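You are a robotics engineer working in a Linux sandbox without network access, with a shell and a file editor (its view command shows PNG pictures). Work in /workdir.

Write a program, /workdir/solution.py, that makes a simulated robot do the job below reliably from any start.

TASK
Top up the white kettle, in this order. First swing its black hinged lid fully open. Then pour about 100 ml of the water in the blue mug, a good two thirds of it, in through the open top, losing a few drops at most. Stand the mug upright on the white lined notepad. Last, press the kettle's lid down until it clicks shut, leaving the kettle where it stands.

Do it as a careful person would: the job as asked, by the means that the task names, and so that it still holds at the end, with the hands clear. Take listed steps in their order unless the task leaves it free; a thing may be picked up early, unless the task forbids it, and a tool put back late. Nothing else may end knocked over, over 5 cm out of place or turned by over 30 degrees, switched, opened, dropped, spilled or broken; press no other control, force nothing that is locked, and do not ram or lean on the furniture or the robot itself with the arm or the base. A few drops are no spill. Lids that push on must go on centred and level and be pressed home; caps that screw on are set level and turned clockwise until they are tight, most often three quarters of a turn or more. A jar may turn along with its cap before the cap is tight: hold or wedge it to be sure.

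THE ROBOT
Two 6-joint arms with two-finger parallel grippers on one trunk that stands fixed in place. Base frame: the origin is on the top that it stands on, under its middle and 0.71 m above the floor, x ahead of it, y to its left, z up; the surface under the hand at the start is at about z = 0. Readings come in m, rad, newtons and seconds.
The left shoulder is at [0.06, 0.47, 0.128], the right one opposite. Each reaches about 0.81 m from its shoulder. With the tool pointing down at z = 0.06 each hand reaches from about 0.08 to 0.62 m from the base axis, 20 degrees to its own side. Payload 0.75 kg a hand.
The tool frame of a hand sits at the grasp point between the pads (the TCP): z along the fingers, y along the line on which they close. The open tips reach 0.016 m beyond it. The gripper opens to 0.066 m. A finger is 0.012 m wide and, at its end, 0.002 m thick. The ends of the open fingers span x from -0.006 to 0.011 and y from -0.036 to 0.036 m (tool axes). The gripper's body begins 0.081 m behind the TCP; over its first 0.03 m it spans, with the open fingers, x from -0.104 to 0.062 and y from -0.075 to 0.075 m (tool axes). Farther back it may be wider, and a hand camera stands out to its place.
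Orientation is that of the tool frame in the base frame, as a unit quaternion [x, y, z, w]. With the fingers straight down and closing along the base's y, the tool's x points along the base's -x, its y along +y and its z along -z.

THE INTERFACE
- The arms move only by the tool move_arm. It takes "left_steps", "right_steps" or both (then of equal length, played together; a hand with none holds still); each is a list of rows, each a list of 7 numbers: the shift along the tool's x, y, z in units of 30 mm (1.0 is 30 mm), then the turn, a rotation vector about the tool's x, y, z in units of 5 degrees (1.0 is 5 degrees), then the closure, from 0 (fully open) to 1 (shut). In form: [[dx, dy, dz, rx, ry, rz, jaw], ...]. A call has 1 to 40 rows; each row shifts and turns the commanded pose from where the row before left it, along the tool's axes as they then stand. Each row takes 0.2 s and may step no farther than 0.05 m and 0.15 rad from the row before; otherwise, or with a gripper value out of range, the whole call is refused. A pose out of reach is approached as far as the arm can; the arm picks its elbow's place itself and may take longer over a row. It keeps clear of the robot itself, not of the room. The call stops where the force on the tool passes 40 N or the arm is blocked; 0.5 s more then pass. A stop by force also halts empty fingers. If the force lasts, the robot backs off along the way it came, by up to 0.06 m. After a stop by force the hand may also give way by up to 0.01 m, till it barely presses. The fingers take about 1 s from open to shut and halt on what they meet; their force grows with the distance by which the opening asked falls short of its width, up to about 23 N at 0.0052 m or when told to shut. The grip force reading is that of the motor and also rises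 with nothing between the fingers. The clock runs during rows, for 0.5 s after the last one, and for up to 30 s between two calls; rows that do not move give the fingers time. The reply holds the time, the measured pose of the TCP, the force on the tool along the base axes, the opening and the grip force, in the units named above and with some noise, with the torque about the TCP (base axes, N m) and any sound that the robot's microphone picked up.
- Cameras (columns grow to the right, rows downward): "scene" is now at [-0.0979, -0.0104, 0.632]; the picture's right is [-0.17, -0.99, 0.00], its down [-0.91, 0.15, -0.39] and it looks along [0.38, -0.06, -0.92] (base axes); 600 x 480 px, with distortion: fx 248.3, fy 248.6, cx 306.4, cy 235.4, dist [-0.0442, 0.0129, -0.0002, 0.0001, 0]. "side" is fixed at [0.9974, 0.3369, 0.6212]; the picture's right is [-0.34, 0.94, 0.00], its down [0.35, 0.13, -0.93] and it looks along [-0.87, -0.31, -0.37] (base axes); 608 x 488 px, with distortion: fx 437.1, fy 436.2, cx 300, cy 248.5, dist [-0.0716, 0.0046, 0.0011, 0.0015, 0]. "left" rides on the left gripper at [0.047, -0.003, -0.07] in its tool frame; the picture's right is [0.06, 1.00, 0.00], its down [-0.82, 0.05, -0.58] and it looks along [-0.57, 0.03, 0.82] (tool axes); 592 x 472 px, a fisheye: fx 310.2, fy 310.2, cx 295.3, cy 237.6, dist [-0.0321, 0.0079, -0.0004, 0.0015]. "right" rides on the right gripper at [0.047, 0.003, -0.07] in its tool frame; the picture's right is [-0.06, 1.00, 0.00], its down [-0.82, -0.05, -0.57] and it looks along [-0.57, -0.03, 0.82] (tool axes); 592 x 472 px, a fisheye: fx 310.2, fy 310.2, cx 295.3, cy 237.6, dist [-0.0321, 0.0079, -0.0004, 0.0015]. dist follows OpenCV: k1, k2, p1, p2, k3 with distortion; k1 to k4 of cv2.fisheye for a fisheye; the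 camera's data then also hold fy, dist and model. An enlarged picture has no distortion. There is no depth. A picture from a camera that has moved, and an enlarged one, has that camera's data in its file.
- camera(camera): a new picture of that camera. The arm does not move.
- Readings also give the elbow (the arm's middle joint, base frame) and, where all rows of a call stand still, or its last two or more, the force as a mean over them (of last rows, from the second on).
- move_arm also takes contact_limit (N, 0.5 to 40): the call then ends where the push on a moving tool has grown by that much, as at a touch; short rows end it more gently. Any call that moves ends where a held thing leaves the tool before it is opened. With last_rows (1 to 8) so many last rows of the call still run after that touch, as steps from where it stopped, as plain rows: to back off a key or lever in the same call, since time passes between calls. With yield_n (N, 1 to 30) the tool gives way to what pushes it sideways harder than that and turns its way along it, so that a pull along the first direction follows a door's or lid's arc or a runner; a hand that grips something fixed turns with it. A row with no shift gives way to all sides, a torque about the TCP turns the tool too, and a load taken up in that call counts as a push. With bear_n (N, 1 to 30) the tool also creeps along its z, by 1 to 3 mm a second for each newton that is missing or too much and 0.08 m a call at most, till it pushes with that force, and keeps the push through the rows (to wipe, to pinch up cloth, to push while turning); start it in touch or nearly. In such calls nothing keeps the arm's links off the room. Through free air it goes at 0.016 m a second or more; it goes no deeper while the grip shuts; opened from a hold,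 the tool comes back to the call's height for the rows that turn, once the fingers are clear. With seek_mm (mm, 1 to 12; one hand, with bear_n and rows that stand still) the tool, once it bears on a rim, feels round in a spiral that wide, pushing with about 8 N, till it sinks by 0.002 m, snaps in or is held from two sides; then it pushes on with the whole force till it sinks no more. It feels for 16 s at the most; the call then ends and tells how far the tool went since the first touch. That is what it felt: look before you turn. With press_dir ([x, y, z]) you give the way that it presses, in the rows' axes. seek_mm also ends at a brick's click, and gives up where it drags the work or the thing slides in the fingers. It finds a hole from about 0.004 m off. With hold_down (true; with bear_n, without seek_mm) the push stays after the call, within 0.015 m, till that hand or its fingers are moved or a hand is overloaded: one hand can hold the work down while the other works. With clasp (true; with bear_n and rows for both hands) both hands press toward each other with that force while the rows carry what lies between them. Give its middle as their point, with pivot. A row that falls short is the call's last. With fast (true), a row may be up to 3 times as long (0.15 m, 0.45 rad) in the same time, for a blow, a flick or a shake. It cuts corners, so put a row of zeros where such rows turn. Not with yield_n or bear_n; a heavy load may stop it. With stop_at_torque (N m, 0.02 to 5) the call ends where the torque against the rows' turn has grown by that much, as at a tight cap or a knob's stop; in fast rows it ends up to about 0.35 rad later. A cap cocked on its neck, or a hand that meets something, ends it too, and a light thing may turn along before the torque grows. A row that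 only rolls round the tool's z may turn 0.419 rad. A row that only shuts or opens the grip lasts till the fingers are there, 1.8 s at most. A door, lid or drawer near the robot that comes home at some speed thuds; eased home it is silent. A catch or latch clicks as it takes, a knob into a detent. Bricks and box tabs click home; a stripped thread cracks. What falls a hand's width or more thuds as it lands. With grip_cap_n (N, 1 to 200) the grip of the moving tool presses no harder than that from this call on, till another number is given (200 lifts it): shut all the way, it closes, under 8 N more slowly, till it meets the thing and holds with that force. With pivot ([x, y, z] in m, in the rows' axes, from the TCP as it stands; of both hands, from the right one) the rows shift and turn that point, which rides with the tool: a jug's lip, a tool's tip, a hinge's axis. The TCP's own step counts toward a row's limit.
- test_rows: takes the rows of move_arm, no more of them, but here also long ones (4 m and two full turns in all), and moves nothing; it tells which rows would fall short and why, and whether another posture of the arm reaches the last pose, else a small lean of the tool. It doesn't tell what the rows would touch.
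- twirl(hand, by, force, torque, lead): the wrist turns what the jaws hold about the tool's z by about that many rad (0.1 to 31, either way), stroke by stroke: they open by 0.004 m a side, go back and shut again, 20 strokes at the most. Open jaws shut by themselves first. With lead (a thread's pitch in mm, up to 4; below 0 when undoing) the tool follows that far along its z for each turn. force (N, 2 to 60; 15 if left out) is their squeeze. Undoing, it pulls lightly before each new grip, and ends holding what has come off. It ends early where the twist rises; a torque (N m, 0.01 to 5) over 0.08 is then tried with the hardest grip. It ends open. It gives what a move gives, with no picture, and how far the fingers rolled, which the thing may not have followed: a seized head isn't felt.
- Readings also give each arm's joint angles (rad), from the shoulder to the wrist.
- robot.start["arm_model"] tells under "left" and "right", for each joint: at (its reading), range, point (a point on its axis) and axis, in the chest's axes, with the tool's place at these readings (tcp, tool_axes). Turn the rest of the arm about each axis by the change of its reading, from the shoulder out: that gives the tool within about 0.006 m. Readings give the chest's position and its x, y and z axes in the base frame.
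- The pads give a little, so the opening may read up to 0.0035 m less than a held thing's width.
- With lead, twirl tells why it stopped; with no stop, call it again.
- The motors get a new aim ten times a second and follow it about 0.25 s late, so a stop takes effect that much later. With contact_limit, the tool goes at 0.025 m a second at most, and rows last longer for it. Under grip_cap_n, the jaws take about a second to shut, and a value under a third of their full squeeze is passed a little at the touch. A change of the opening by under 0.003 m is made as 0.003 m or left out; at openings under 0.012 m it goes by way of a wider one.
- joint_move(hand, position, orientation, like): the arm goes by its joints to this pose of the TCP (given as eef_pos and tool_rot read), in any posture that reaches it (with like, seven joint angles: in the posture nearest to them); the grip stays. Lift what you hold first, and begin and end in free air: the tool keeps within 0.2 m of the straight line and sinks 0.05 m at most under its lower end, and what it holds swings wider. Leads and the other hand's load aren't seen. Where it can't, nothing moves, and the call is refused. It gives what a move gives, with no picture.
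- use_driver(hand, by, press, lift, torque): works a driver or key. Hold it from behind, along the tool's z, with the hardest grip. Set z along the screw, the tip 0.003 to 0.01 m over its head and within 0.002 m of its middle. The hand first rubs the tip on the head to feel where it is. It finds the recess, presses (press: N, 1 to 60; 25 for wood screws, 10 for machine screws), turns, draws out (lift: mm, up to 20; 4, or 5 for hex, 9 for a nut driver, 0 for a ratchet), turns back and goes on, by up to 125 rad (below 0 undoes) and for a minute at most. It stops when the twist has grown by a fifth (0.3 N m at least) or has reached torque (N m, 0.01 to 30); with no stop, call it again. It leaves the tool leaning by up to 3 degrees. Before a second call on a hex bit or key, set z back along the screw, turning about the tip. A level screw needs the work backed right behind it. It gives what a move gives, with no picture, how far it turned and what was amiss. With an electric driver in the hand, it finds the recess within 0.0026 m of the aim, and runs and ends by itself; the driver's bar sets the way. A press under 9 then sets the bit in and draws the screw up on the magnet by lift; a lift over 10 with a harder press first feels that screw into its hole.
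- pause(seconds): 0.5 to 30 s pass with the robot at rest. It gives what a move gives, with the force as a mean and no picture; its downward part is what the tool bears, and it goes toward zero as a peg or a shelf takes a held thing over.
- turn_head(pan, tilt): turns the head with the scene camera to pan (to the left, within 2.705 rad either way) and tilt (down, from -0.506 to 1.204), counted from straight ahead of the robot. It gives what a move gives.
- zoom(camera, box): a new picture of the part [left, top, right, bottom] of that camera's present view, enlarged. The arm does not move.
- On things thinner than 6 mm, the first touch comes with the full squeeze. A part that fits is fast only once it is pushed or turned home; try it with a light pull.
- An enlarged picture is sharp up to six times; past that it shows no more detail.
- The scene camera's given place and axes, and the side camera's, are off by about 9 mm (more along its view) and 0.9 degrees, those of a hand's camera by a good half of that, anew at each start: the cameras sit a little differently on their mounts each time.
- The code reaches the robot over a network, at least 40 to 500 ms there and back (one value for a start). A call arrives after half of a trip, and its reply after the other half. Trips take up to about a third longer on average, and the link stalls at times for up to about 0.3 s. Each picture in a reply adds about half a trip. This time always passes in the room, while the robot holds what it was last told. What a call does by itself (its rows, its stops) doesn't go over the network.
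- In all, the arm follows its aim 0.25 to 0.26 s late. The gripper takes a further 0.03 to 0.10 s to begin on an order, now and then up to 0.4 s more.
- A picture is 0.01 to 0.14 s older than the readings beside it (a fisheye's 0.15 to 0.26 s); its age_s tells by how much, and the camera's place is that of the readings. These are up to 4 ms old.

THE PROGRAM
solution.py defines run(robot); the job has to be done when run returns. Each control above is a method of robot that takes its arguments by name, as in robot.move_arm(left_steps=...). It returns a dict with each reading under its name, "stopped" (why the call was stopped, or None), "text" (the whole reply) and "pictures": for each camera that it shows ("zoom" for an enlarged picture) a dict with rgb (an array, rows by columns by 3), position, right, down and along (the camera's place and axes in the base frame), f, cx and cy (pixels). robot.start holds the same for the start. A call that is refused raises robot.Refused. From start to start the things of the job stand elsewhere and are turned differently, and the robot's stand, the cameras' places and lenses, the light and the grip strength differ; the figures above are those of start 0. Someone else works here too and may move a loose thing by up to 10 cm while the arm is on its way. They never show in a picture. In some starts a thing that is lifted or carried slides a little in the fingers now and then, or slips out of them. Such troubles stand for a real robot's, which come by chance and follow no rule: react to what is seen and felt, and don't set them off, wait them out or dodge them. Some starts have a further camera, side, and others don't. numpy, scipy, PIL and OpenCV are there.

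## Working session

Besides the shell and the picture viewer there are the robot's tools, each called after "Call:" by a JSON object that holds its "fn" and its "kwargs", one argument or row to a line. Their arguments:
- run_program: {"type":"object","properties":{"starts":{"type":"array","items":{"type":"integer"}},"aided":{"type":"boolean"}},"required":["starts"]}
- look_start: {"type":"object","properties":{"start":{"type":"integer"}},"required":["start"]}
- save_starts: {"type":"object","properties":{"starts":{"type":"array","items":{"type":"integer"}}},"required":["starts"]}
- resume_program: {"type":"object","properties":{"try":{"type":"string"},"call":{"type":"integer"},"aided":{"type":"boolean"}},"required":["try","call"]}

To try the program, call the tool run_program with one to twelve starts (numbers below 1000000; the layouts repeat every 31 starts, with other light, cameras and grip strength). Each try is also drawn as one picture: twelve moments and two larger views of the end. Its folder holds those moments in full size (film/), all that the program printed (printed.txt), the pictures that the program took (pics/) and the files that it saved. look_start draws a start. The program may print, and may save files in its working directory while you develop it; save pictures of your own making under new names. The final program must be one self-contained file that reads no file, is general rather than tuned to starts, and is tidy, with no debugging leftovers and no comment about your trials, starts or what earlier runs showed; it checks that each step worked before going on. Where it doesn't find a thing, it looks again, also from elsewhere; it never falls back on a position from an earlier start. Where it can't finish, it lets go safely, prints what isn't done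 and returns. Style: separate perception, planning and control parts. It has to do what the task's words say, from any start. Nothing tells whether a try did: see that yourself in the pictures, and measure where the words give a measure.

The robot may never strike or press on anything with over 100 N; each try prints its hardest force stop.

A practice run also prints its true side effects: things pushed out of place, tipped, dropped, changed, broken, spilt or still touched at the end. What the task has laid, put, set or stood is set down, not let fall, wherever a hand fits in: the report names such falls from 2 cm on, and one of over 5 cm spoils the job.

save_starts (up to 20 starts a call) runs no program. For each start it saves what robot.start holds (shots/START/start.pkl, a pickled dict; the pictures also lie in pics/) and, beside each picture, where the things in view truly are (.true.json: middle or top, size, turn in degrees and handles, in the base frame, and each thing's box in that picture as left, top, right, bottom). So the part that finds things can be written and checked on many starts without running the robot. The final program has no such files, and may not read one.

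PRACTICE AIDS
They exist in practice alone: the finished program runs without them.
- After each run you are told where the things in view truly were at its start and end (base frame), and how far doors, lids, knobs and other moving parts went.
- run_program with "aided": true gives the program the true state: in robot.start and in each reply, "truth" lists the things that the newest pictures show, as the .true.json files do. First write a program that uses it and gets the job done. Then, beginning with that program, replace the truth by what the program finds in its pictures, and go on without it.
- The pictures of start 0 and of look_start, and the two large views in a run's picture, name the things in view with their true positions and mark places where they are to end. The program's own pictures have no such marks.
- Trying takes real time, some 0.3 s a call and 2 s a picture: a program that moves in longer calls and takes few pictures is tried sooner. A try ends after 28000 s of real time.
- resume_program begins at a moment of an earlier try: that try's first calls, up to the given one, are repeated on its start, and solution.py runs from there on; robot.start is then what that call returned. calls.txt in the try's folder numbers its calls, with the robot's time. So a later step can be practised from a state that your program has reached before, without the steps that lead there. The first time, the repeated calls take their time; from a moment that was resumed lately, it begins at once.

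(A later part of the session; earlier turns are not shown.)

View /workdir/view/m0.png

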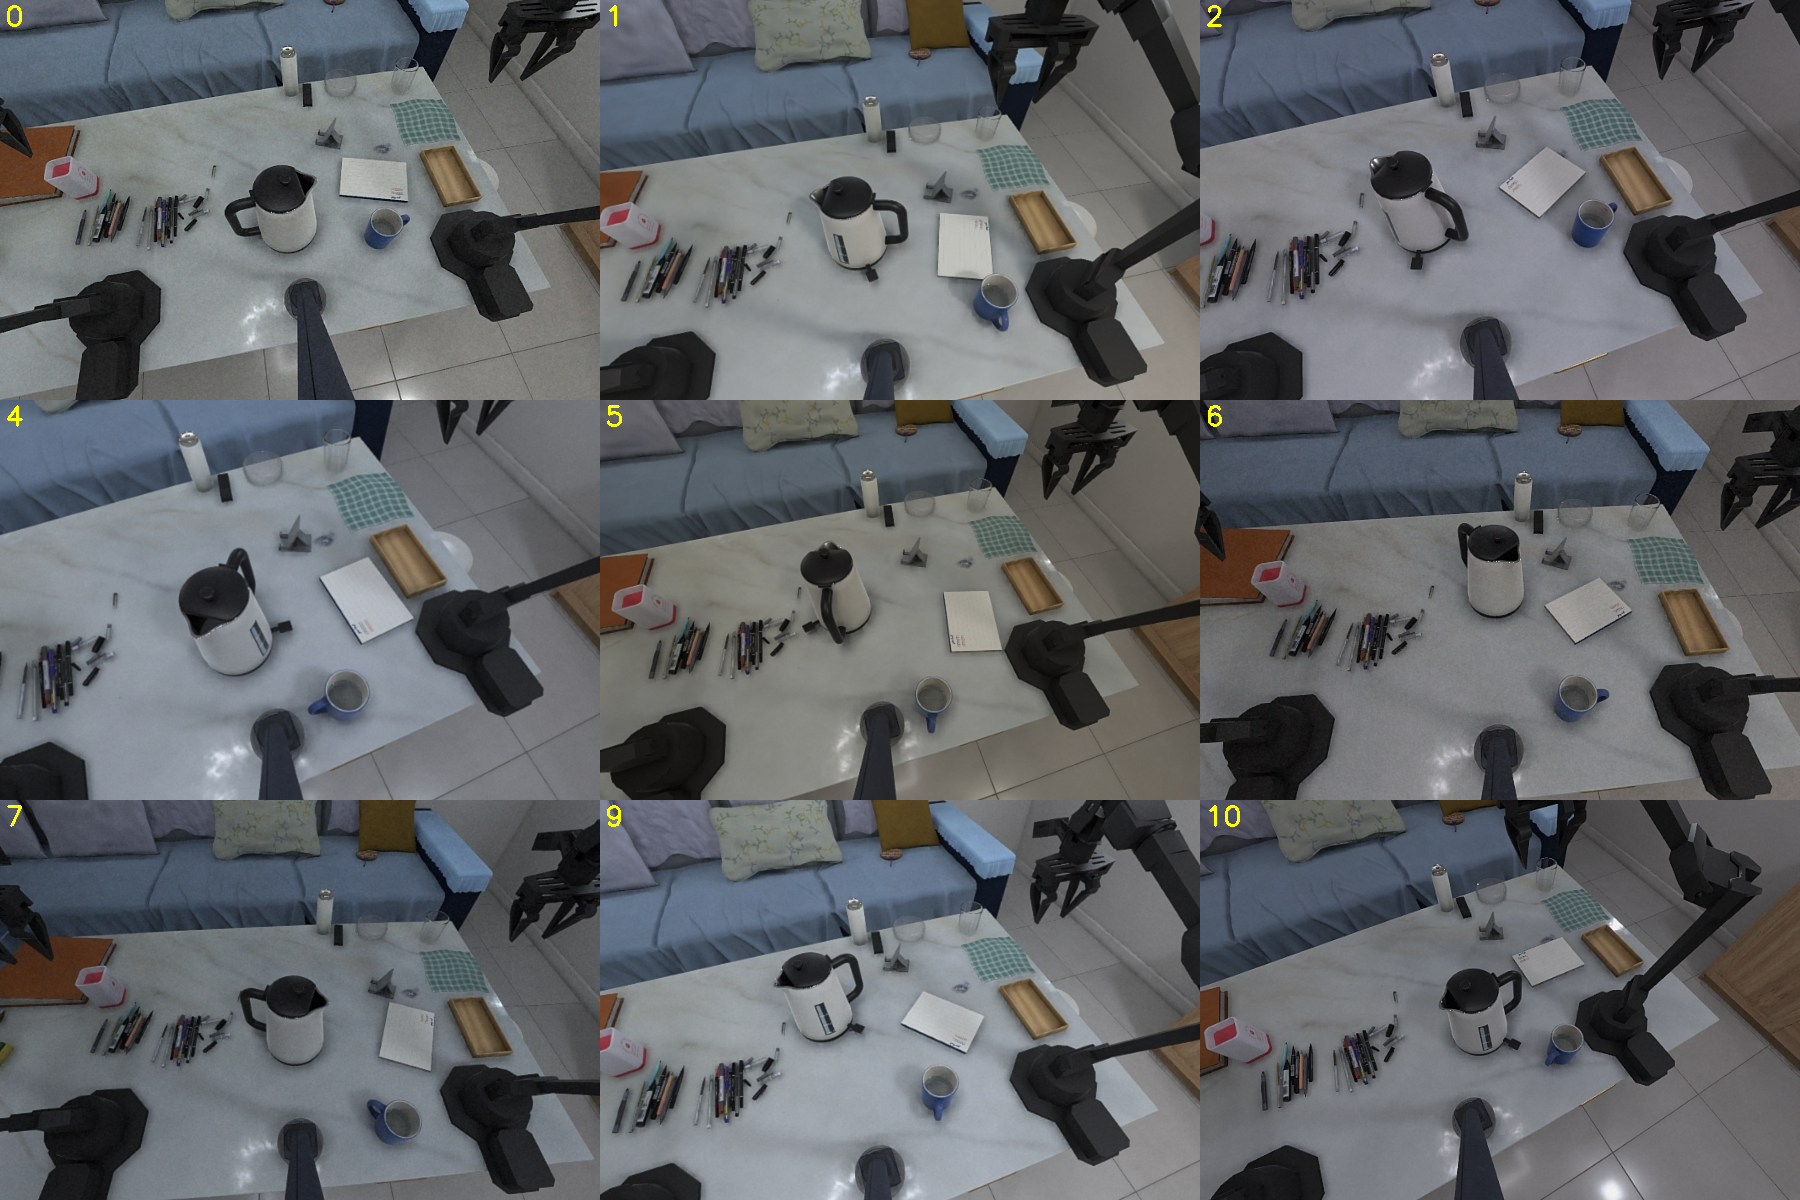

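View /workdir/view/m1.png

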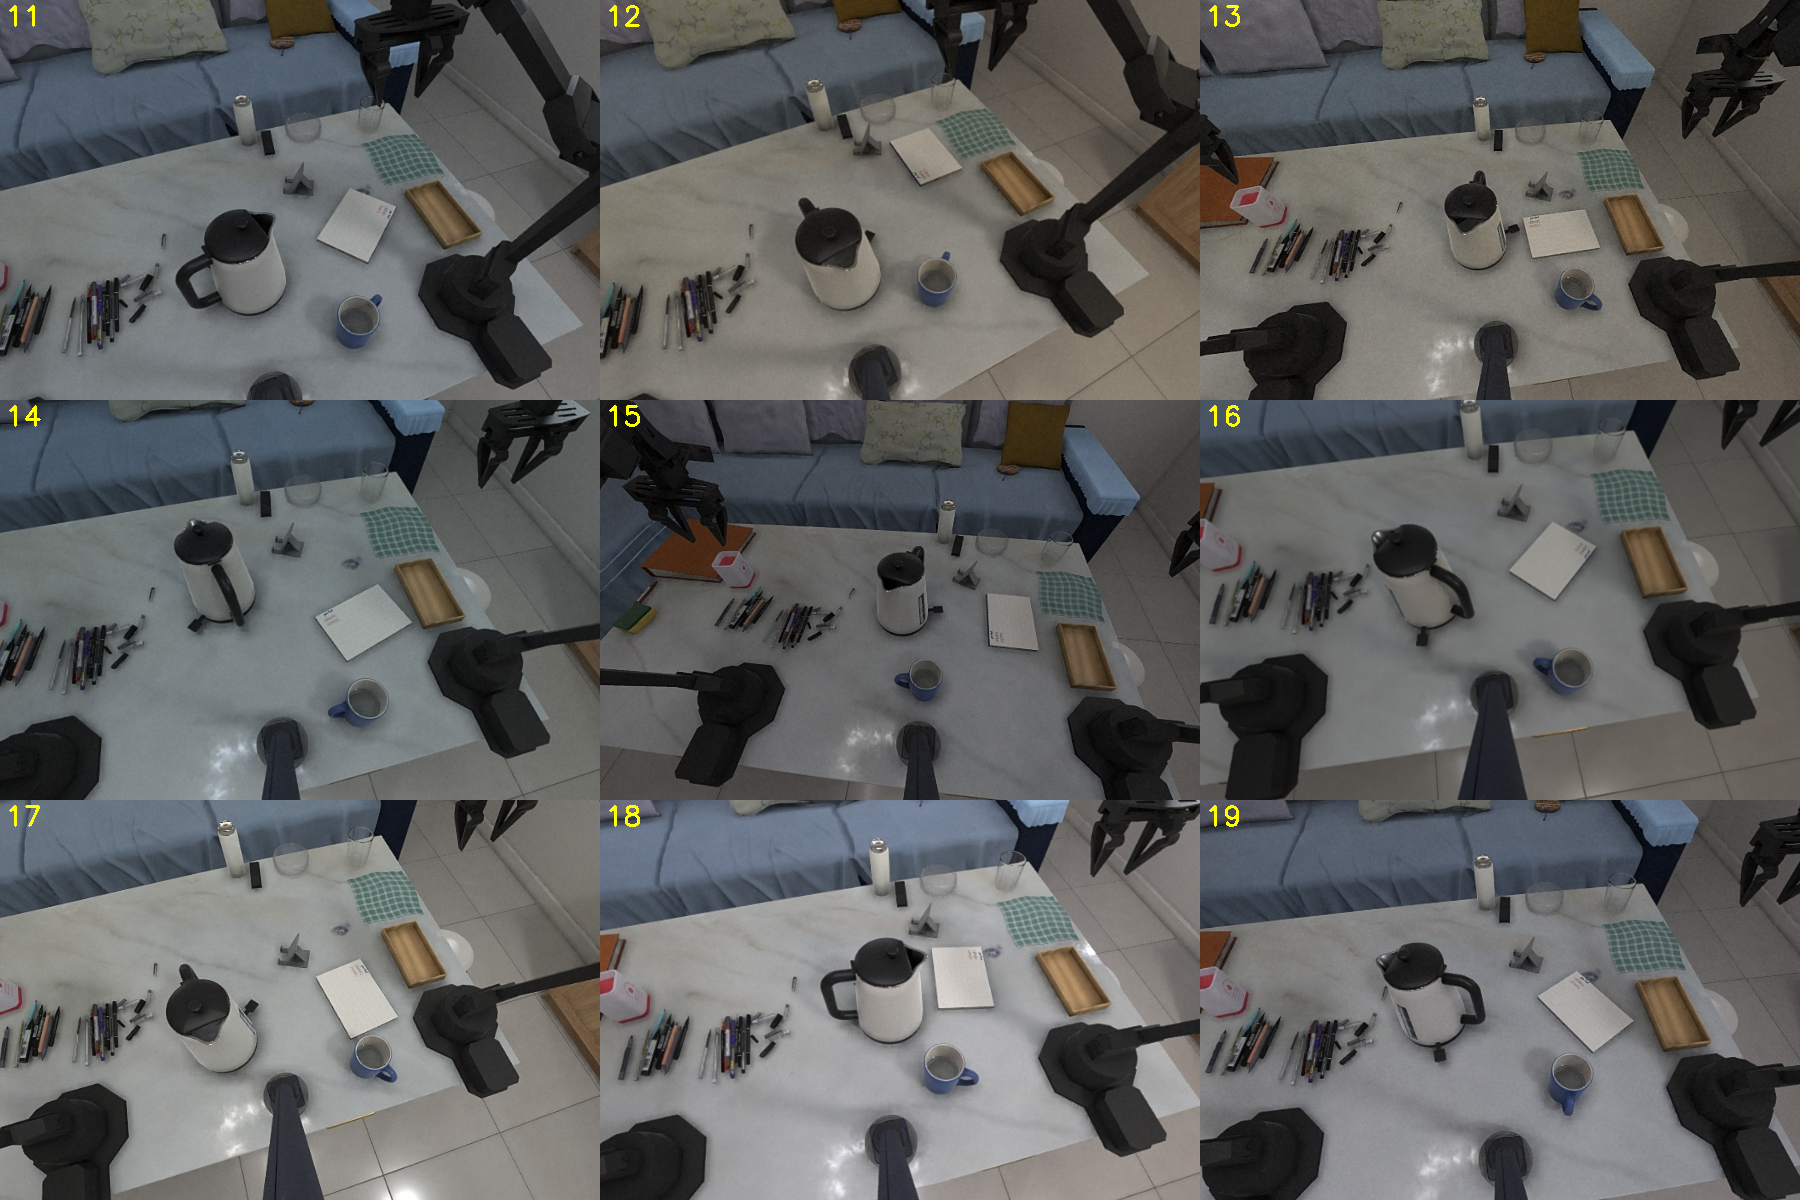

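View /workdir/view/m2.png

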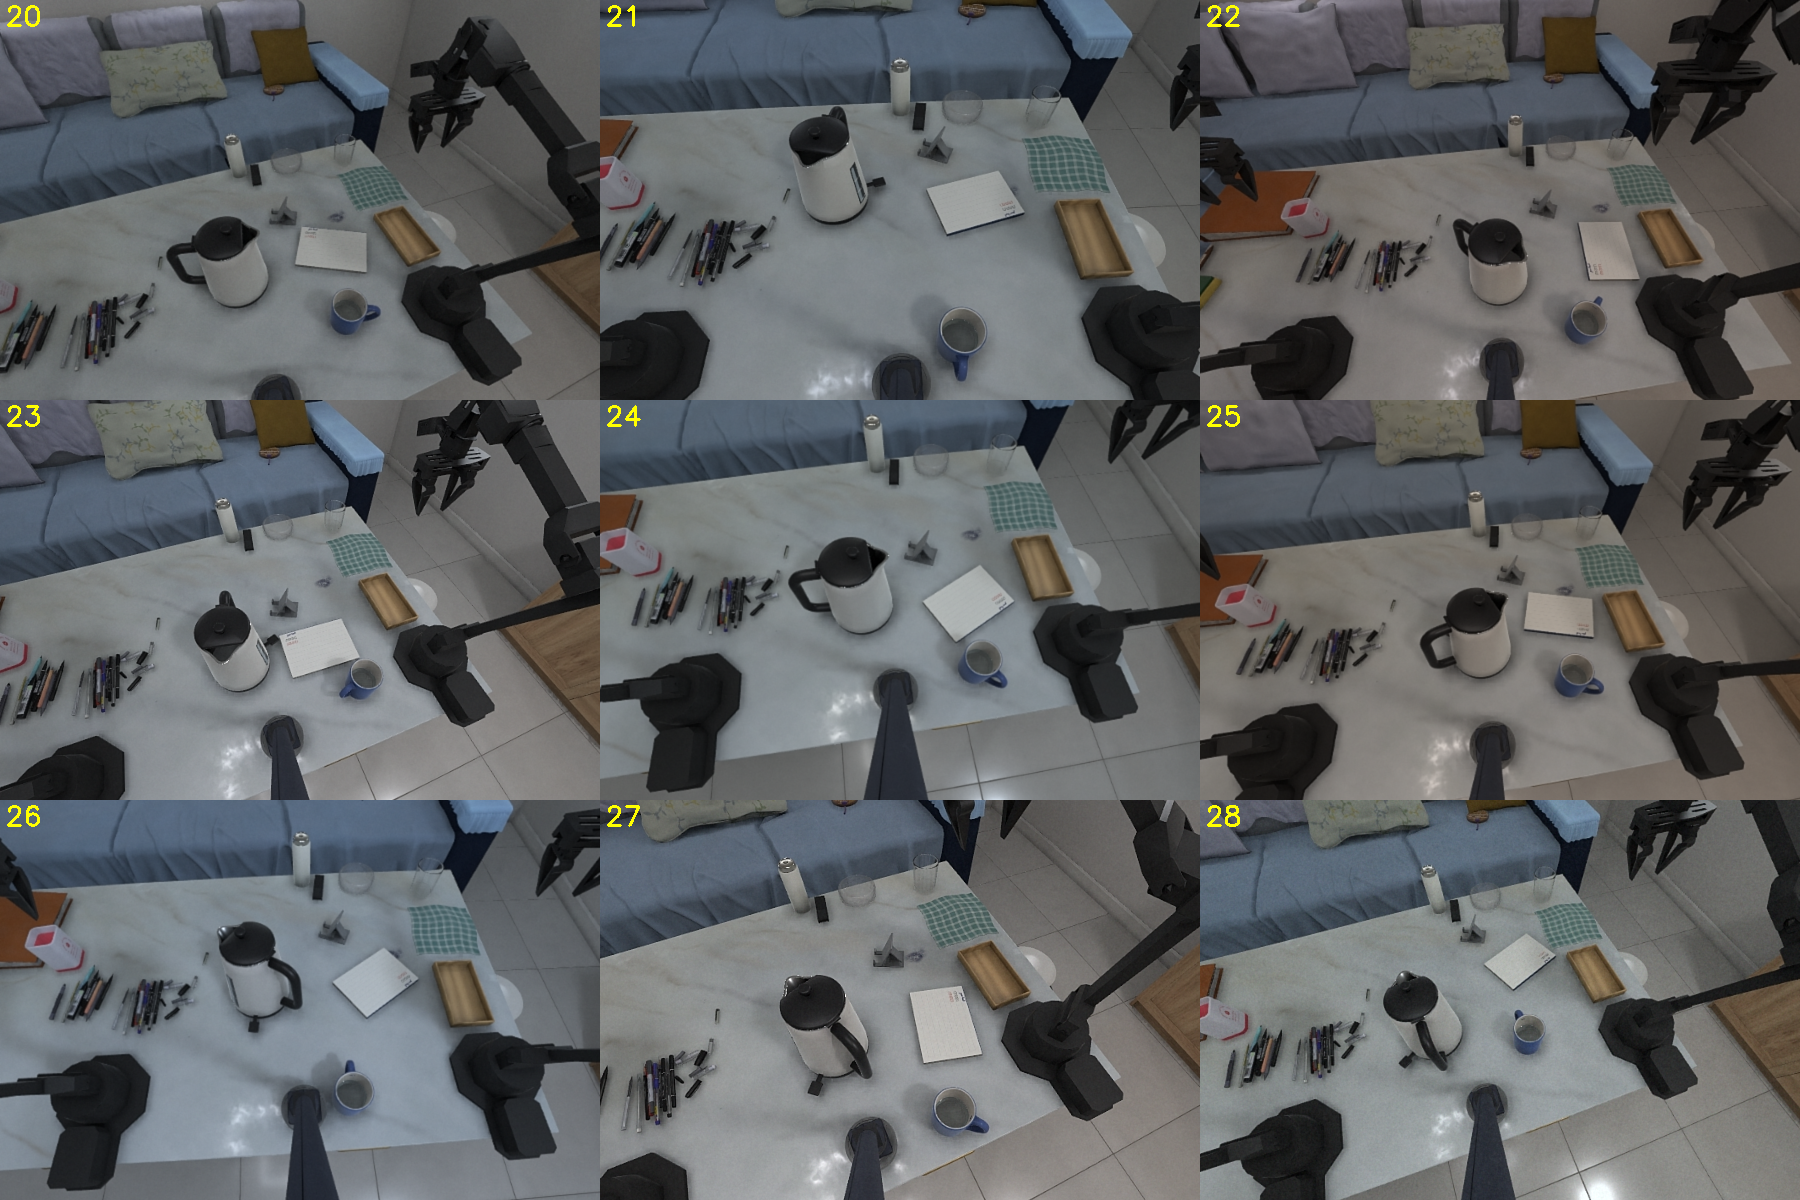

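```bash
cd /workdir; cat > solution.py <<'E'
import numpy as np, pickle, time
from scipy.spatial.transform import Rotation as Rot

def rows_to(p0,R0,p1,R1,jaw,step=0.03,turn=0.1):
    rv=Rot.from_matrix(R0.T@R1).as_rotvec()
    n=max(1,int(np.ceil(max(np.linalg.norm(p1-p0)/step,np.linalg.norm(rv)/turn))))
    rows=[];p,R=p0,R0
    for i in range(1,n+1):
        pn=p0+(p1-p0)*i/n;Rn=R0@Rot.from_rotvec(rv*i/n).as_matrix()
        rows.append([*(R.T@(pn-p)/0.03),*(Rot.from_matrix(R.T@Rn).as_rotvec()/np.radians(5)),jaw])
        p,R=pn,Rn
    return [[float(v) for v in r] for r in rows]
def pose(r,h): return np.array(r[h+'_eef_pos']),Rot.from_quat(r[h+'_tool_rot']).as_matrix()
def run(robot):
    s=robot.start
    print([a for a in dir(robot) if not a.startswith('__')])
    print(s.keys())
    T={t['name']:t for t in s['truth']} if isinstance(s['truth'],list) else s['truth']
    print(str(s['truth'])[:600])
    r=robot.zoom(camera='scene',box=[215,150,335,260]); print(r['text']); print({k:(v if k!='rgb' else v.shape) for k,v in r['pictures']['zoom'].items()})
    r=robot.zoom(camera='scene',box=[355,195,425,255])
    r=robot.zoom(camera='side',box=[235,255,360,395])
    r=robot.zoom(camera='side',box=[170,275,245,345])
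    p,R=pose(s,'right')
    D=np.diag([-1.,1,-1])
    p1=np.array([0.16,-0.25,0.2])
    r=robot.move_arm(right_steps=rows_to(p,R,p1,D,0)); print(r['text'],list(r['pictures']))
    for i in range(3):
        r=robot.move_arm(right_steps=[[0,0,0,0,0,0,0]]); print(r['clock'],r['right_eef_pos'],r['right_tool_rot'],r['right_contact_force'],list(r['pictures']))
    for i in range(4):
        r=robot.move_arm(right_steps=[[0,0,0.1,0,0,0,0]]); print(r['clock'],r['right_eef_pos'],r['right_tool_rot'],r['right_contact_force'],list(r['pictures']))
    for i in range(4):
        r=robot.move_arm(right_steps=[[0,0,-0.1,0,0,0,0]]); print(r['clock'],r['right_eef_pos'],r['right_tool_rot'],r['right_contact_force'],list(r['pictures']))
    r=robot.pause(seconds=1.0);print(r['text'])
    p,R=pose(s,'left')
    R1=Rot.from_euler('z',-70,degrees=True).as_matrix()@D
    r=robot.test_rows(left_steps=rows_to(p,R,np.array([0.2,0.06,0.32]),R1,0));print(r['text'],r.keys())
    r=robot.joint_move(hand='left',position=[0.2,0.06,0.32],orientation=list(Rot.from_matrix(R1).as_quat()));print(r['text'])
    r=robot.camera(camera='left');print(r['text'],r.keys())
    r=robot.turn_head(pan=-0.3,tilt=1.1);print(r['text'],list(r['pictures']))
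E
```

```text
(no output)
```

Call:
{"fn": "run_program", "kwargs": {
  "starts": [0],
  "aided": true
}}

```text
start 0: the program ran to its end; ended at 22 s after 21 calls; force stops 0; side effects: none; picture: runs/003_start0/film.png
truly, at the start (base frame, m): kettle lid middle [0.209, 0.013, 0.199], turned to -0.0 degrees (shut 0.0, open 82.0); mug middle [0.137, -0.245, 0.048], turned -81.0 degrees; kettle middle [0.206, 0.041, 0.098], turned 97.0 degrees; scribble pad middle [0.319, -0.271, 0.005], turned 72.0 degrees; wooden pen tray middle [0.285, -0.5, 0.012], turned 0.0 degrees; frosted gel pen middle [0.3, 0.431, 0.004], turned -97.0 degrees; grey twin-tip pen middle [0.337, 0.506, 0.004], turned -100.0 degrees; black sign pen middle [0.357, 0.489, 0.005], turned -99.0 degrees; broad pen nib middle [0.276, 0.516, 0.004], turned to 0.0 degrees (shut 0.0, open 2.0); long double marker cap middle [0.302, 0.533, 0.006], turned 81.0 degrees; peach gel pen middle [0.346, 0.515, 0.005], turned -99.0 degrees; thick black marker middle [0.332, 0.553, 0.008], turned -97.0 degrees; white gel pen middle [0.286, 0.406, 0.004], turned -90.0 degrees; grey twin marker middle [0.324, 0.376, 0.011], turned -88.0 degrees; black double marker middle [0.367, 0.522, 0.005], turned -99.0 degrees; white gel pen cap middle [0.34, 0.406, 0.004], turned -90.0 degrees
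truly, at the end (base frame, m): kettle lid middle [0.209, 0.013, 0.199], turned to -0.0 degrees (shut 0.0, open 82.0); mug middle [0.137, -0.245, 0.048], turned -81.0 degrees; kettle middle [0.206, 0.041, 0.098], turned 97.0 degrees; scribble pad middle [0.319, -0.271, 0.005], turned 72.0 degrees; right table drawer middle [0.092, -0.19, -0.098], slid to 0.0 (shut 0.0, open 0.28); kettle switch middle [0.299, 0.077, 0.022], turned to -0.0 degrees (shut 0.0, open 14.0); wooden pen tray middle [0.285, -0.5, 0.012], turned 0.0 degrees; rollerball cap middle [0.304, 0.258, 0.005], turned 12.0 degrees; phone stand middle [0.501, -0.174, 0.037], turned -114.0 degrees; brush pen cap middle [0.271, 0.286, 0.005], turned -137.0 degrees; clipped twin-tip pen cap middle [0.313, 0.272, 0.005], turned -158.0 degrees; thick marker cap middle [0.342, 0.263, 0.007], turned -125.0 degrees; frosted gel pen cap middle [0.369, 0.237, 0.004], turned -102.0 degrees; short black twin marker cap middle [0.258, 0.332, 0.004], turned 90.0 degrees; short double marker cap middle [0.308, 0.316, 0.004], turned 123.0 degrees; peach gel pen cap middle [0.357, 0.294, 0.005], turned -170.0 degrees
truly, parts that move: kettle lid turns from 0 (shut) to 82 (open) degrees: -0 at the start, -0 to -0 on the way, -0 at the end; broad pen nib turns from 0 (shut) to 2 (open) degrees: 0 at the start, 0 to 0 on the way, 0 at the end; right table drawer slides from 0 (shut) to 280 (open) mm: 0 at the start, 0 to 0 on the way, 0 at the end; kettle switch turns from 0 (shut) to 14 (open) degrees: -0 at the start, -0 to -0 on the way, -0 at the end

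left_contact_force: [-0.2, -0.3, -0.4]
left_mean force: [-0.31, -0.19, -0.27]
left_wrist_torque: [0.01, -0.08, 0.01]
left_finger_gap: 0.0661
left_grasp_force: 0.0
left_joint angles: [0.002, -0.335, 0.0, 1.587, -0.002, 1.901, 0.002]
left_elbow: [0.0182, 0.4699, 0.4311]
right_eef_pos: [0.1595, -0.2518, 0.1967]
right_tool_rot: [0.001, 1.0, -0.006, 0.001]
right_contact_force: [-2.7, -5.3, -6.6]
right_mean force: [-2.95, -5.88, -8.02]
right_wrist_torque: [0.36, -0.12, -0.01]
right_finger_gap: 0.0661
right_grasp_force: 0.1
right_joint angles: [1.148, -0.382, 0.0, 2.059, -0.005, 1.473, 1.15]
right_elbow: [0.037, -0.522, 0.4289]
chest position: [-0.0001, -0.0001, 0.128]
chest axes: [[1.0, 0.0, 0.0], [0.0, 1.0, 0.0], [0.0, 0.0, 1.0]]
head pan, tilt: [-0.168, 1.173]
every row is in reach dict_keys(['stopped', 'text', 'every row is in reach', 'truth', 'pictures'])
clock: 20.0
left_eef_pos: [0.2019, 0.06, 0.3144]
left_tool_rot: [0.572, 0.82, 0.006, -0.006]
left_contact_force: [-6.7, 20.4, -15.9]
left_wrist_torque: [-0.35, -0.09, -0.04]
left_finger_gap: 0.0661
left_grasp_force: 0.0
left_joint angles: [1.239, 0.379, 0.0, 0.745, -0.003, 2.033, 0.017]
left_elbow: [0.114, 0.3131, 0.3849]
right_eef_pos: [0.1596, -0.2516, 0.1974]
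right_tool_rot: [0.001, 1.0, -0.005, 0.002]
right_contact_force: [-2.0, -4.3, -4.9]
right_wrist_torque: [0.34, -0.08, -0.05]
right_finger_gap: 0.0661
right_grasp_force: 0.1
right_joint angles: [1.148, -0.382, 0.0, 2.058, -0.007, 1.475, 1.15]
right_elbow: [0.0369, -0.5211, 0.429]
chest position: [-0.0001, -0.0001, 0.128]
chest axes: [[1.0, 0.0, 0.0], [0.0, 1.0, 0.0], [0.0, 0.0, 1.0]]
head pan, tilt: [-0.168, 1.173]
taken dict_keys(['stopped', 'text', 'taken', 'truth', 'pictures'])
clock: 21.8
left_eef_pos: [0.2005, 0.0594, 0.3146]
left_tool_rot: [0.572, 0.82, 0.006, -0.006]
left_contact_force: [-4.6, 16.6, -10.6]
left_wrist_torque: [-0.26, -0.04, -0.05]
left_finger_gap: 0.0661
left_grasp_force: 0.0
left_joint angles: [1.243, 0.38, 0.0, 0.744, -0.003, 2.033, 0.021]
left_elbow: [0.1141, 0.3119, 0.385]
right_eef_pos: [0.1598, -0.2515, 0.1977]
right_tool_rot: [0.001, 1.0, -0.005, 0.002]
right_contact_force: [-1.9, -3.0, -4.5]
right_wrist_torque: [0.28, -0.09, 0.0]
right_finger_gap: 0.0661
right_grasp_force: 0.0
right_joint angles: [1.148, -0.382, 0.0, 2.056, -0.007, 1.475, 1.15]
right_elbow: [0.0369, -0.5211, 0.429]
chest position: [-0.0001, -0.0001, 0.128]
chest axes: [[1.0, 0.0, 0.0], [0.0, 1.0, 0.0], [0.0, 0.0, 1.0]]
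head pan, tilt: [-0.298, 1.1] []
```

```bash
cd /workdir; ls -R runs/003_start0 | head -80; cat runs/003_start0/calls.txt | cut -c1-200; head -c 6000 runs/003_start0/printed.txt | grep -v '^left_\|^chest' | cut -c1-700
```

```text
runs/003_start0:
calls.txt
film
film.png
pics
printed.txt
solution.py

runs/003_start0/film:
00_0s.png
01_0s.png
02_5s.png
03_5s.png
04_5s.png
05_11s.png
06_11s.png
07_17s.png
08_17s.png
09_17s.png
10_22s.png
11_22s.png

runs/003_start0/pics:
000_left.json
000_left.png
000_right.json
000_right.png
000_scene.json
000_scene.png
000_side.json
000_side.png
001_zoom.json
001_zoom.png
002_zoom.json
002_zoom.png
003_zoom.json
003_zoom.png
004_zoom.json
004_zoom.png
023_left.json
023_left.png
1 0.2 s zoom
2 0.6 s zoom
3 1.1 s zoom
4 1.5 s zoom
5 4.5 s move_arm
6 5.5 s move_arm
7 6.5 s move_arm
8 7.5 s move_arm
9 8.5 s move_arm
10 9.5 s move_arm
11 10.5 s move_arm
12 11.5 s move_arm
13 12.5 s move_arm
14 13.5 s move_arm
15 14.5 s move_arm
16 15.5 s move_arm
17 17.3 s pause
18 17.6 s test_rows
19 20.0 s joint_move
20 20.3 s camera
21 21.8 s turn_head
['Refused', '_answer', '_n', 'start']
dict_keys(['stopped', 'text', 'clock', 'left_eef_pos', 'left_tool_rot', 'left_contact_force', 'left_wrist_torque', 'left_finger_gap', 'left_grasp_force', 'left_joint angles', 'left_elbow', 'right_eef_pos', 'right_tool_rot', 'right_contact_force', 'right_wrist_torque', 'right_finger_gap', 'right_grasp_force', 'right_joint angles', 'right_elbow', 'chest position', 'chest axes', 'head pan, tilt', 'truth', 'pictures', 'arm_model'])
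[{'name': 'kettle lid', 'centre': [0.209, 0.013, 0.199], 'handles': [[0.212, -0.003, 0.222]], 'moves': 'turns', 'axis': [-0.99, -0.12, 0.0], 'pivot': [0.202, 0.071, 0.199], 'now': -0.0, 'shut_open': [0.0, 82.0]}, {'name': 'mug', 'centre': [0.137, -0.245, 0.048], 'size': [0.116, 0.078, 0.095], 'yaw': -81.0, 'tilt': 0, 'foot_top_z': [0.0, 0.095], 'handles': [[0.146, -0.298, 0.056]]}, {'name': 'kettle', 'centre': [0.206, 0.041, 0.098], 'size': [0.219, 0.156, 0.196], 'yaw': 97.0, 'tilt': 0, 'foot_top_z': [0.0, 0.196], 'handles': [[0.195, 0.134, 0.113]]}, {'name': 'scribble pad', 'centre': [0.319, 
4.31 times; it has an f, cx and cy of its own
{'position': array([-0.0979, -0.0104,  0.632 ]), 'right': array([-0.1663, -0.9861,  0.    ]), 'down': array([-0.9087,  0.1533, -0.3882]), 'along': array([ 0.3828, -0.0646, -0.9216]), 'f': 1071.3, 'cx': 437.1, 'cy': 371.8, 'age_s': 0.032, 'rgb': (479, 600, 3)}
clock: 4.5
right_eef_pos: [0.1615, -0.2513, 0.2029]
right_tool_rot: [0.002, 1.0, 0.001, 0.004]
right_contact_force: [1.2, -0.5, 6.8]
right_wrist_torque: [-0.3, 0.23, 0.02]
right_finger_gap: 0.0661
right_grasp_force: 0.0
right_joint angles: [1.141, -0.389, 0.0, 2.046, -0.005, 1.482, 1.145]
right_elbow: [0.036, -0.523, 0.428]
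right joints allow a turn about the tool's z of: [1.92, -4.189]
head pan, tilt: [-0.168, 1.173] []
5.5 [0.1601, -0.2504, 0.2023] [0.001, 1.0, 0.0, 0.004] [1.5, 0.2, 6.2] []
6.5 [0.16, -0.2505, 0.202] [0.001, 1.0, 0.0, 0.004] [0.9, -1.6, 6.1] []
7.5 [0.16, -0.2506, 0.2018] [0.001, 1.0, -0.001, 0.004] [0.3, -0.3, 5.3] []
8.5 [0.1605, -0.2503, 0.1998] [0.001, 1.0, 0.001, 0.003] [0.7, 0.3, 8.1] []
9.5 [0.1602, -0.2504, 0.1964] [0.001, 1.0, 0.0, 0.003] [2.0, 0.9, 8.2] []
10.5 [0.1604, -0.2504, 0.1949] [0.001, 1.0, 0.001, 0.003] [1.4, 0.5, 7.3] []
11.5 [0.1606, -0.25, 0.1915] [0.001, 1.0, 0.0, 0.003] [-0.1, 1.6, 6.9] []
12.5 [0.1605, -0.2503, 0.191] [0.001, 1.0, 0.0, 0.003] [-0.4, -3.0, -0.9] []
13.5 [0.1594, -0.2521, 0.1913] [0.001, 1.0, -0.005, 0.002] [-2.1, -7.6, -8.3] []
14.5 [0.1594, -0.2521, 0.1935] [0.001, 1.0, -0.006, 0.001] [-3.2, -7.3, -8.9] []
15.5 [0.1594, -0.2522, 0.196] [0.001, 1.0, -0.007, 0.001] [-2.6, -5.7, -9.3] []
clock: 17.3
right_eef_pos: [0.1595, -0.2518, 0.1967]
right_tool_rot: [0.001, 1.0, -0.006, 0.001]
right_contact_force: [-2.7, -5.3, -6.6]
right_mean force: [-2.95, -5.88, -8.02]
right_wrist_torque: [0.36, -0.12, -0.01]
right_finger_gap: 0.0661
right_grasp_force: 0.1
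right_joint angles: [1.148, -0.382, 0.0, 2.059, -0.005, 1.473, 1.15]
right_elbow: [0.037, -0.522, 0.4289]
head pan, tilt: [-0.168, 1.173]
every row is in reach dict_keys(['stopped', 'text', 'every row is in reach', 'truth', 'pictures'])
clock: 20.0
right_eef_pos: [0.1596, -0.2516, 0.1974]
right_tool_rot: [0.001, 1.0, -0.005, 0.002]
right_contact_force: [-2.0, -4.3, -4.9]
right_wrist_torque: [0.34, -0.08, -0.05]
right_finger_gap: 0.0661
right_grasp_force: 0.1
right_joint angles: [1.148, -0.382, 0.0, 2.058, -0.007, 1.475, 1.15]
right_elbow: [0.0369, -0.5211, 0.429]
head pan, tilt: [-0.168, 1.173]
taken dict_keys(['stopped', 'text', 'taken', 'truth', 'pictures'])
clock: 21.8
right_eef_pos: [0.1598, -0.2515, 0.1977]
right_tool_rot: [0.001, 1.0, -0.005, 0.002]
right_contact_force: [-1.9, -3.0, -4.5]
right_wrist_torque: [0.28, -0.09, 0.0]
right_finger_gap: 0.0661
right_grasp_force: 0.0
right_joint angles: [1.148, -0.382, 0.0, 2.056, -0.007, 1.475, 1.15]
right_elbow: [0.0369, -0.5211, 0.429]
head pan, tilt: [-0.298, 1.1] []
```

```bash
cd /workdir; cat > tile.py <<'E'
import cv2,sys,numpy as np,os
def tile(files,out,cols=3,w=600,h=480,gamma=0.75):
    ims=[]
    for f in files:
        im=cv2.imread(f) if isinstance(f,str) else f
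        s=min(w/im.shape[1],h/im.shape[0]); im=cv2.resize(im,None,fx=s,fy=s,interpolation=cv2.INTER_AREA if s<1 else cv2.INTER_CUBIC)
        im=(255*(im/255.)**gamma).astype(np.uint8)
        c=np.zeros((h,w,3),np.uint8); c[:im.shape[0],:im.shape[1]]=im[:h,:w]
        if isinstance(f,str): cv2.putText(c,os.path.basename(f)[:-4],(5,16),0,0.5,(0,255,255),1)
        ims.append(c)
    while len(ims)%cols: ims.append(np.zeros_like(ims[0]))
    cv2.imwrite(out,np.vstack([np.hstack(ims[i:i+cols]) for i in range(0,len(ims),cols)]))
if __name__=='__main__':
    cols=int(sys.argv[1]); w=int(sys.argv[2])
    tile(sys.argv[3:],'view/t.png',cols,w,int(w*0.8))
E
python3 tile.py 3 600 runs/003_start0/pics/00[1-4]_zoom.png runs/003_start0/pics/023_left.png runs/003_start0/film/11_22s.png
```

```text
(no output)
```

View /workdir/view/t.png

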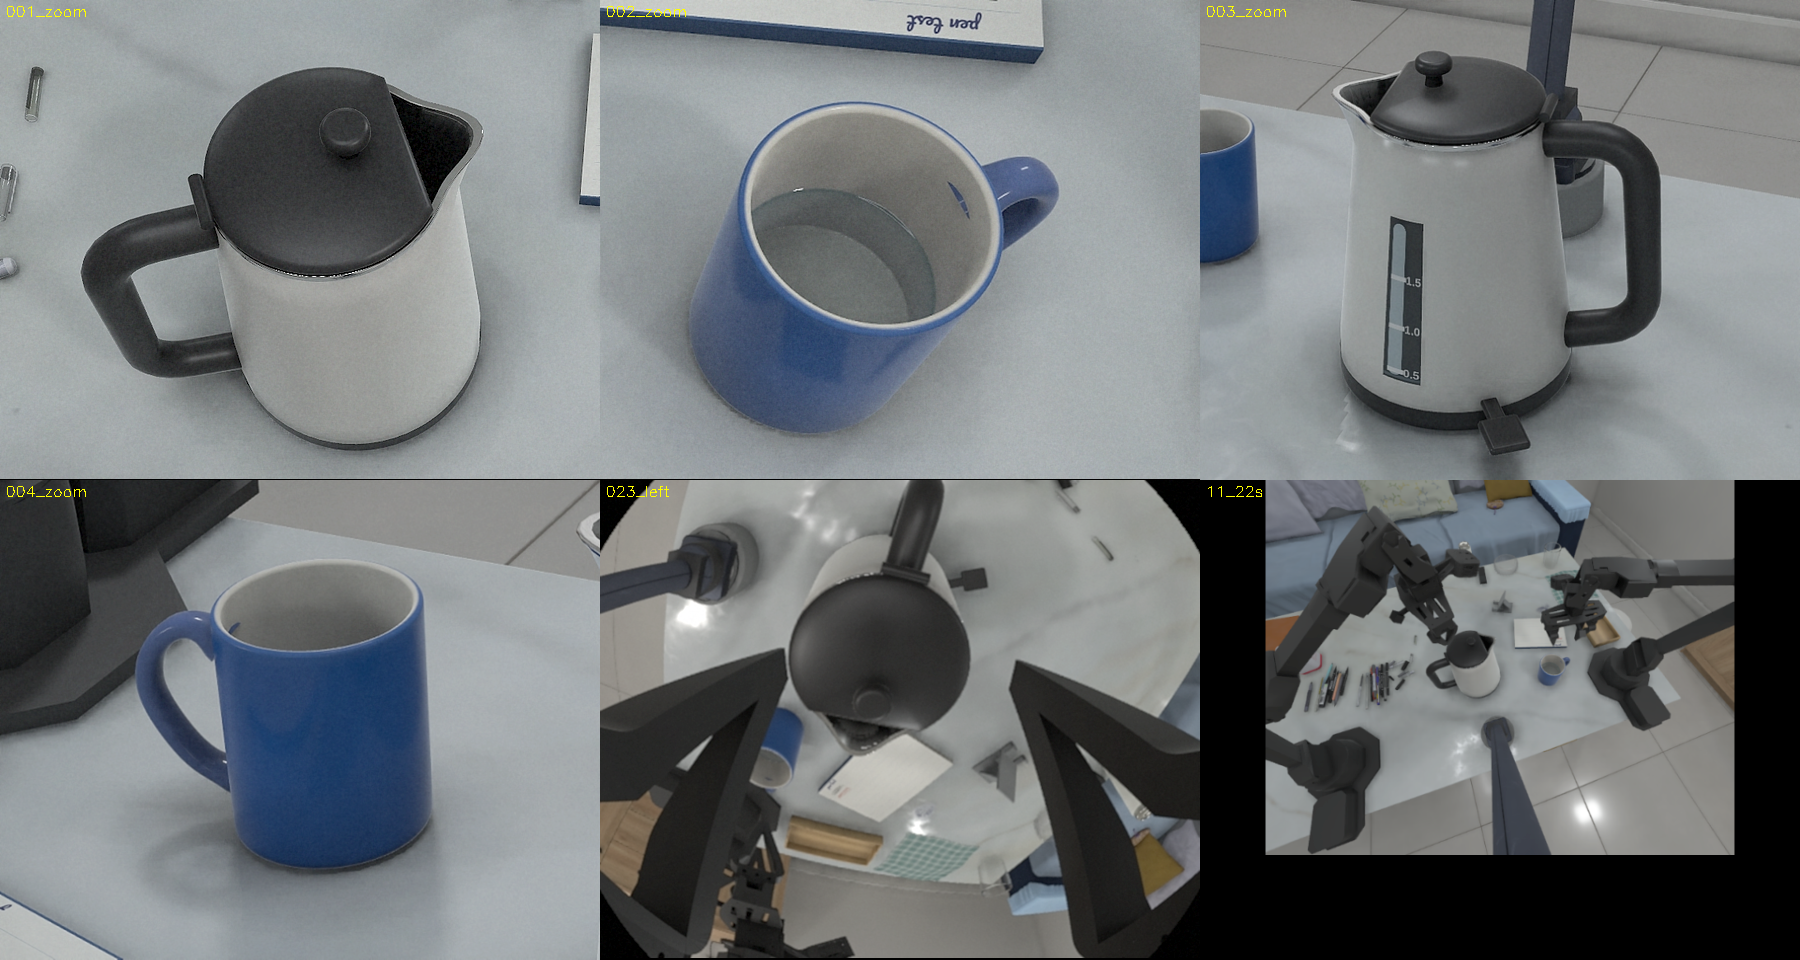

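```bash
cd /workdir; cat > solution.py <<'E'
import numpy as np, pickle, time
from scipy.spatial.transform import Rotation as Rot
def pose(r,h): return np.array(r[h+'_eef_pos']),Rot.from_quat(r[h+'_tool_rot']).as_matrix()
def proj(c,p):
    d=np.array(p)-c['position']; return np.array([c['cx']+c['f']*(d@c['right'])/(d@c['along']),c['cy']+c['f']*(d@c['down'])/(d@c['along'])])
def run(robot):
    s=robot.start; side=s['pictures']['side']
    log=[]
    C=np.array([0.45,0.25,0.3])
    v=C-side['position']; v/=np.linalg.norm(v)
    z=np.array([0,0,-1.]); z-=v*(z@v); z/=np.linalg.norm(z)
    mid=C-z*0.0; tcp=C+z*0.07
    def shot(box,cam='side'):
        r=robot.zoom(camera=cam,box=[float(b) for b in box]); log.append(r)
    for k,(y,jaw) in enumerate([(v,0),(np.cross(z,v),0),(np.cross(z,v),1),(-np.cross(z,v),0.5)]):
        R=np.stack([np.cross(y,z),y,z],1)
        try:
            r=robot.joint_move(hand='left',position=list(tcp),orientation=list(Rot.from_matrix(R).as_quat()))
        except robot.Refused as e: print(e); continue
        r=robot.move_arm(left_steps=[[0,0,0,0,0,0,jaw]]*3); log.append(r)
        print(r['left_eef_pos'],r['left_finger_gap'],r['left_grasp_force'])
        u=proj(side,C)
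        shot([u[0]-125,u[1]-100,u[0]+125,u[1]+100])
        u=proj(side,tcp-z*0.03)
        shot([u[0]-60,u[1]-48,u[0]+60,u[1]+48])
        log.append(robot.camera(camera='left'))
    pickle.dump(log,open('log.pkl','wb'))
E
```

```text
(no output)
```

Call:
{"fn": "run_program", "kwargs": {
  "starts": [0],
  "aided": true
}}

```text
start 0: the program ran to its end; ended at 21 s after 20 calls; force stops 0; side effects: none; picture: runs/004_start0/film.png
truly, at the start (base frame, m): kettle lid middle [0.209, 0.013, 0.199], turned to -0.0 degrees (shut 0.0, open 82.0); mug middle [0.137, -0.245, 0.048], turned -81.0 degrees; kettle middle [0.206, 0.041, 0.098], turned 97.0 degrees; scribble pad middle [0.319, -0.271, 0.005], turned 72.0 degrees; wooden pen tray middle [0.285, -0.5, 0.012], turned 0.0 degrees; frosted gel pen middle [0.3, 0.431, 0.004], turned -97.0 degrees; grey twin-tip pen middle [0.337, 0.506, 0.004], turned -100.0 degrees; black sign pen middle [0.357, 0.489, 0.005], turned -99.0 degrees; broad pen nib middle [0.276, 0.516, 0.004], turned to 0.0 degrees (shut 0.0, open 2.0); long double marker cap middle [0.302, 0.533, 0.006], turned 81.0 degrees; peach gel pen middle [0.346, 0.515, 0.005], turned -99.0 degrees; thick black marker middle [0.332, 0.553, 0.008], turned -97.0 degrees; white gel pen middle [0.286, 0.406, 0.004], turned -90.0 degrees; grey twin marker middle [0.324, 0.376, 0.011], turned -88.0 degrees; black double marker middle [0.367, 0.522, 0.005], turned -99.0 degrees; white gel pen cap middle [0.34, 0.406, 0.004], turned -90.0 degrees
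truly, at the end (base frame, m): kettle lid middle [0.209, 0.013, 0.199], turned to -0.0 degrees (shut 0.0, open 82.0); mug middle [0.137, -0.245, 0.048], turned -81.0 degrees; kettle middle [0.206, 0.041, 0.098], turned 97.0 degrees; scribble pad middle [0.319, -0.271, 0.005], turned 72.0 degrees; olive gel pen cap middle [0.45, 0.214, 0.004], turned 81.0 degrees; frosted gel pen cap middle [0.369, 0.237, 0.004], turned -102.0 degrees; plain twin-tip pen cap middle [0.372, 0.312, 0.004], turned -142.0 degrees; peach gel pen cap middle [0.357, 0.294, 0.005], turned -170.0 degrees; thick marker cap middle [0.342, 0.263, 0.007], turned -125.0 degrees; long black twin marker cap middle [0.362, 0.331, 0.004], turned -90.0 degrees; black gel pen cap middle [0.355, 0.342, 0.005], turned -90.0 degrees; long fine liner cap middle [0.361, 0.351, 0.005], turned -90.0 degrees; long grey twin marker cap middle [0.363, 0.377, 0.012], turned -88.0 degrees; blue gel pen cap middle [0.35, 0.366, 0.009], turned -89.0 degrees; clipped twin-tip pen cap middle [0.313, 0.272, 0.005], turned -158.0 degrees; rollerball cap middle [0.304, 0.258, 0.005], turned 12.0 degrees
truly, parts that move: kettle lid turns from 0 (shut) to 82 (open) degrees: -0 at the start, -0 to -0 on the way, -0 at the end; broad pen nib turns from 0 (shut) to 2 (open) degrees: 0 at the start, 0 to 0 on the way, 0 at the end
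[0.4822, 0.2578, 0.2318] 0.0661 0.0
[0.4833, 0.2566, 0.2319] 0.0661 0.0
[0.4836, 0.2564, 0.2324] 0.0 17.8
[0.4838, 0.2564, 0.2324] 0.033 0.2
```

```bash
cd /workdir; ls runs/004_start0 runs/004_start0/pics; python3 tile.py 3 620 $(ls runs/004_start0/pics/*.png | grep -v 000_ | head -9)
```

```text
runs/004_start0:
calls.txt
film
film.png
log.pkl
pics
printed.txt
solution.py

runs/004_start0/pics:
000_left.json
000_left.png
000_right.json
000_right.png
000_scene.json
000_scene.png
000_side.json
000_side.png
003_zoom.json
003_zoom.png
004_zoom.json
004_zoom.png
005_left.json
005_left.png
009_zoom.json
009_zoom.png
010_zoom.json
010_zoom.png
011_left.json
011_left.png
015_zoom.json
015_zoom.png
016_zoom.json
016_zoom.png
017_left.json
017_left.png
021_zoom.json
021_zoom.png
022_zoom.json
022_zoom.png
023_left.json
023_left.png
```

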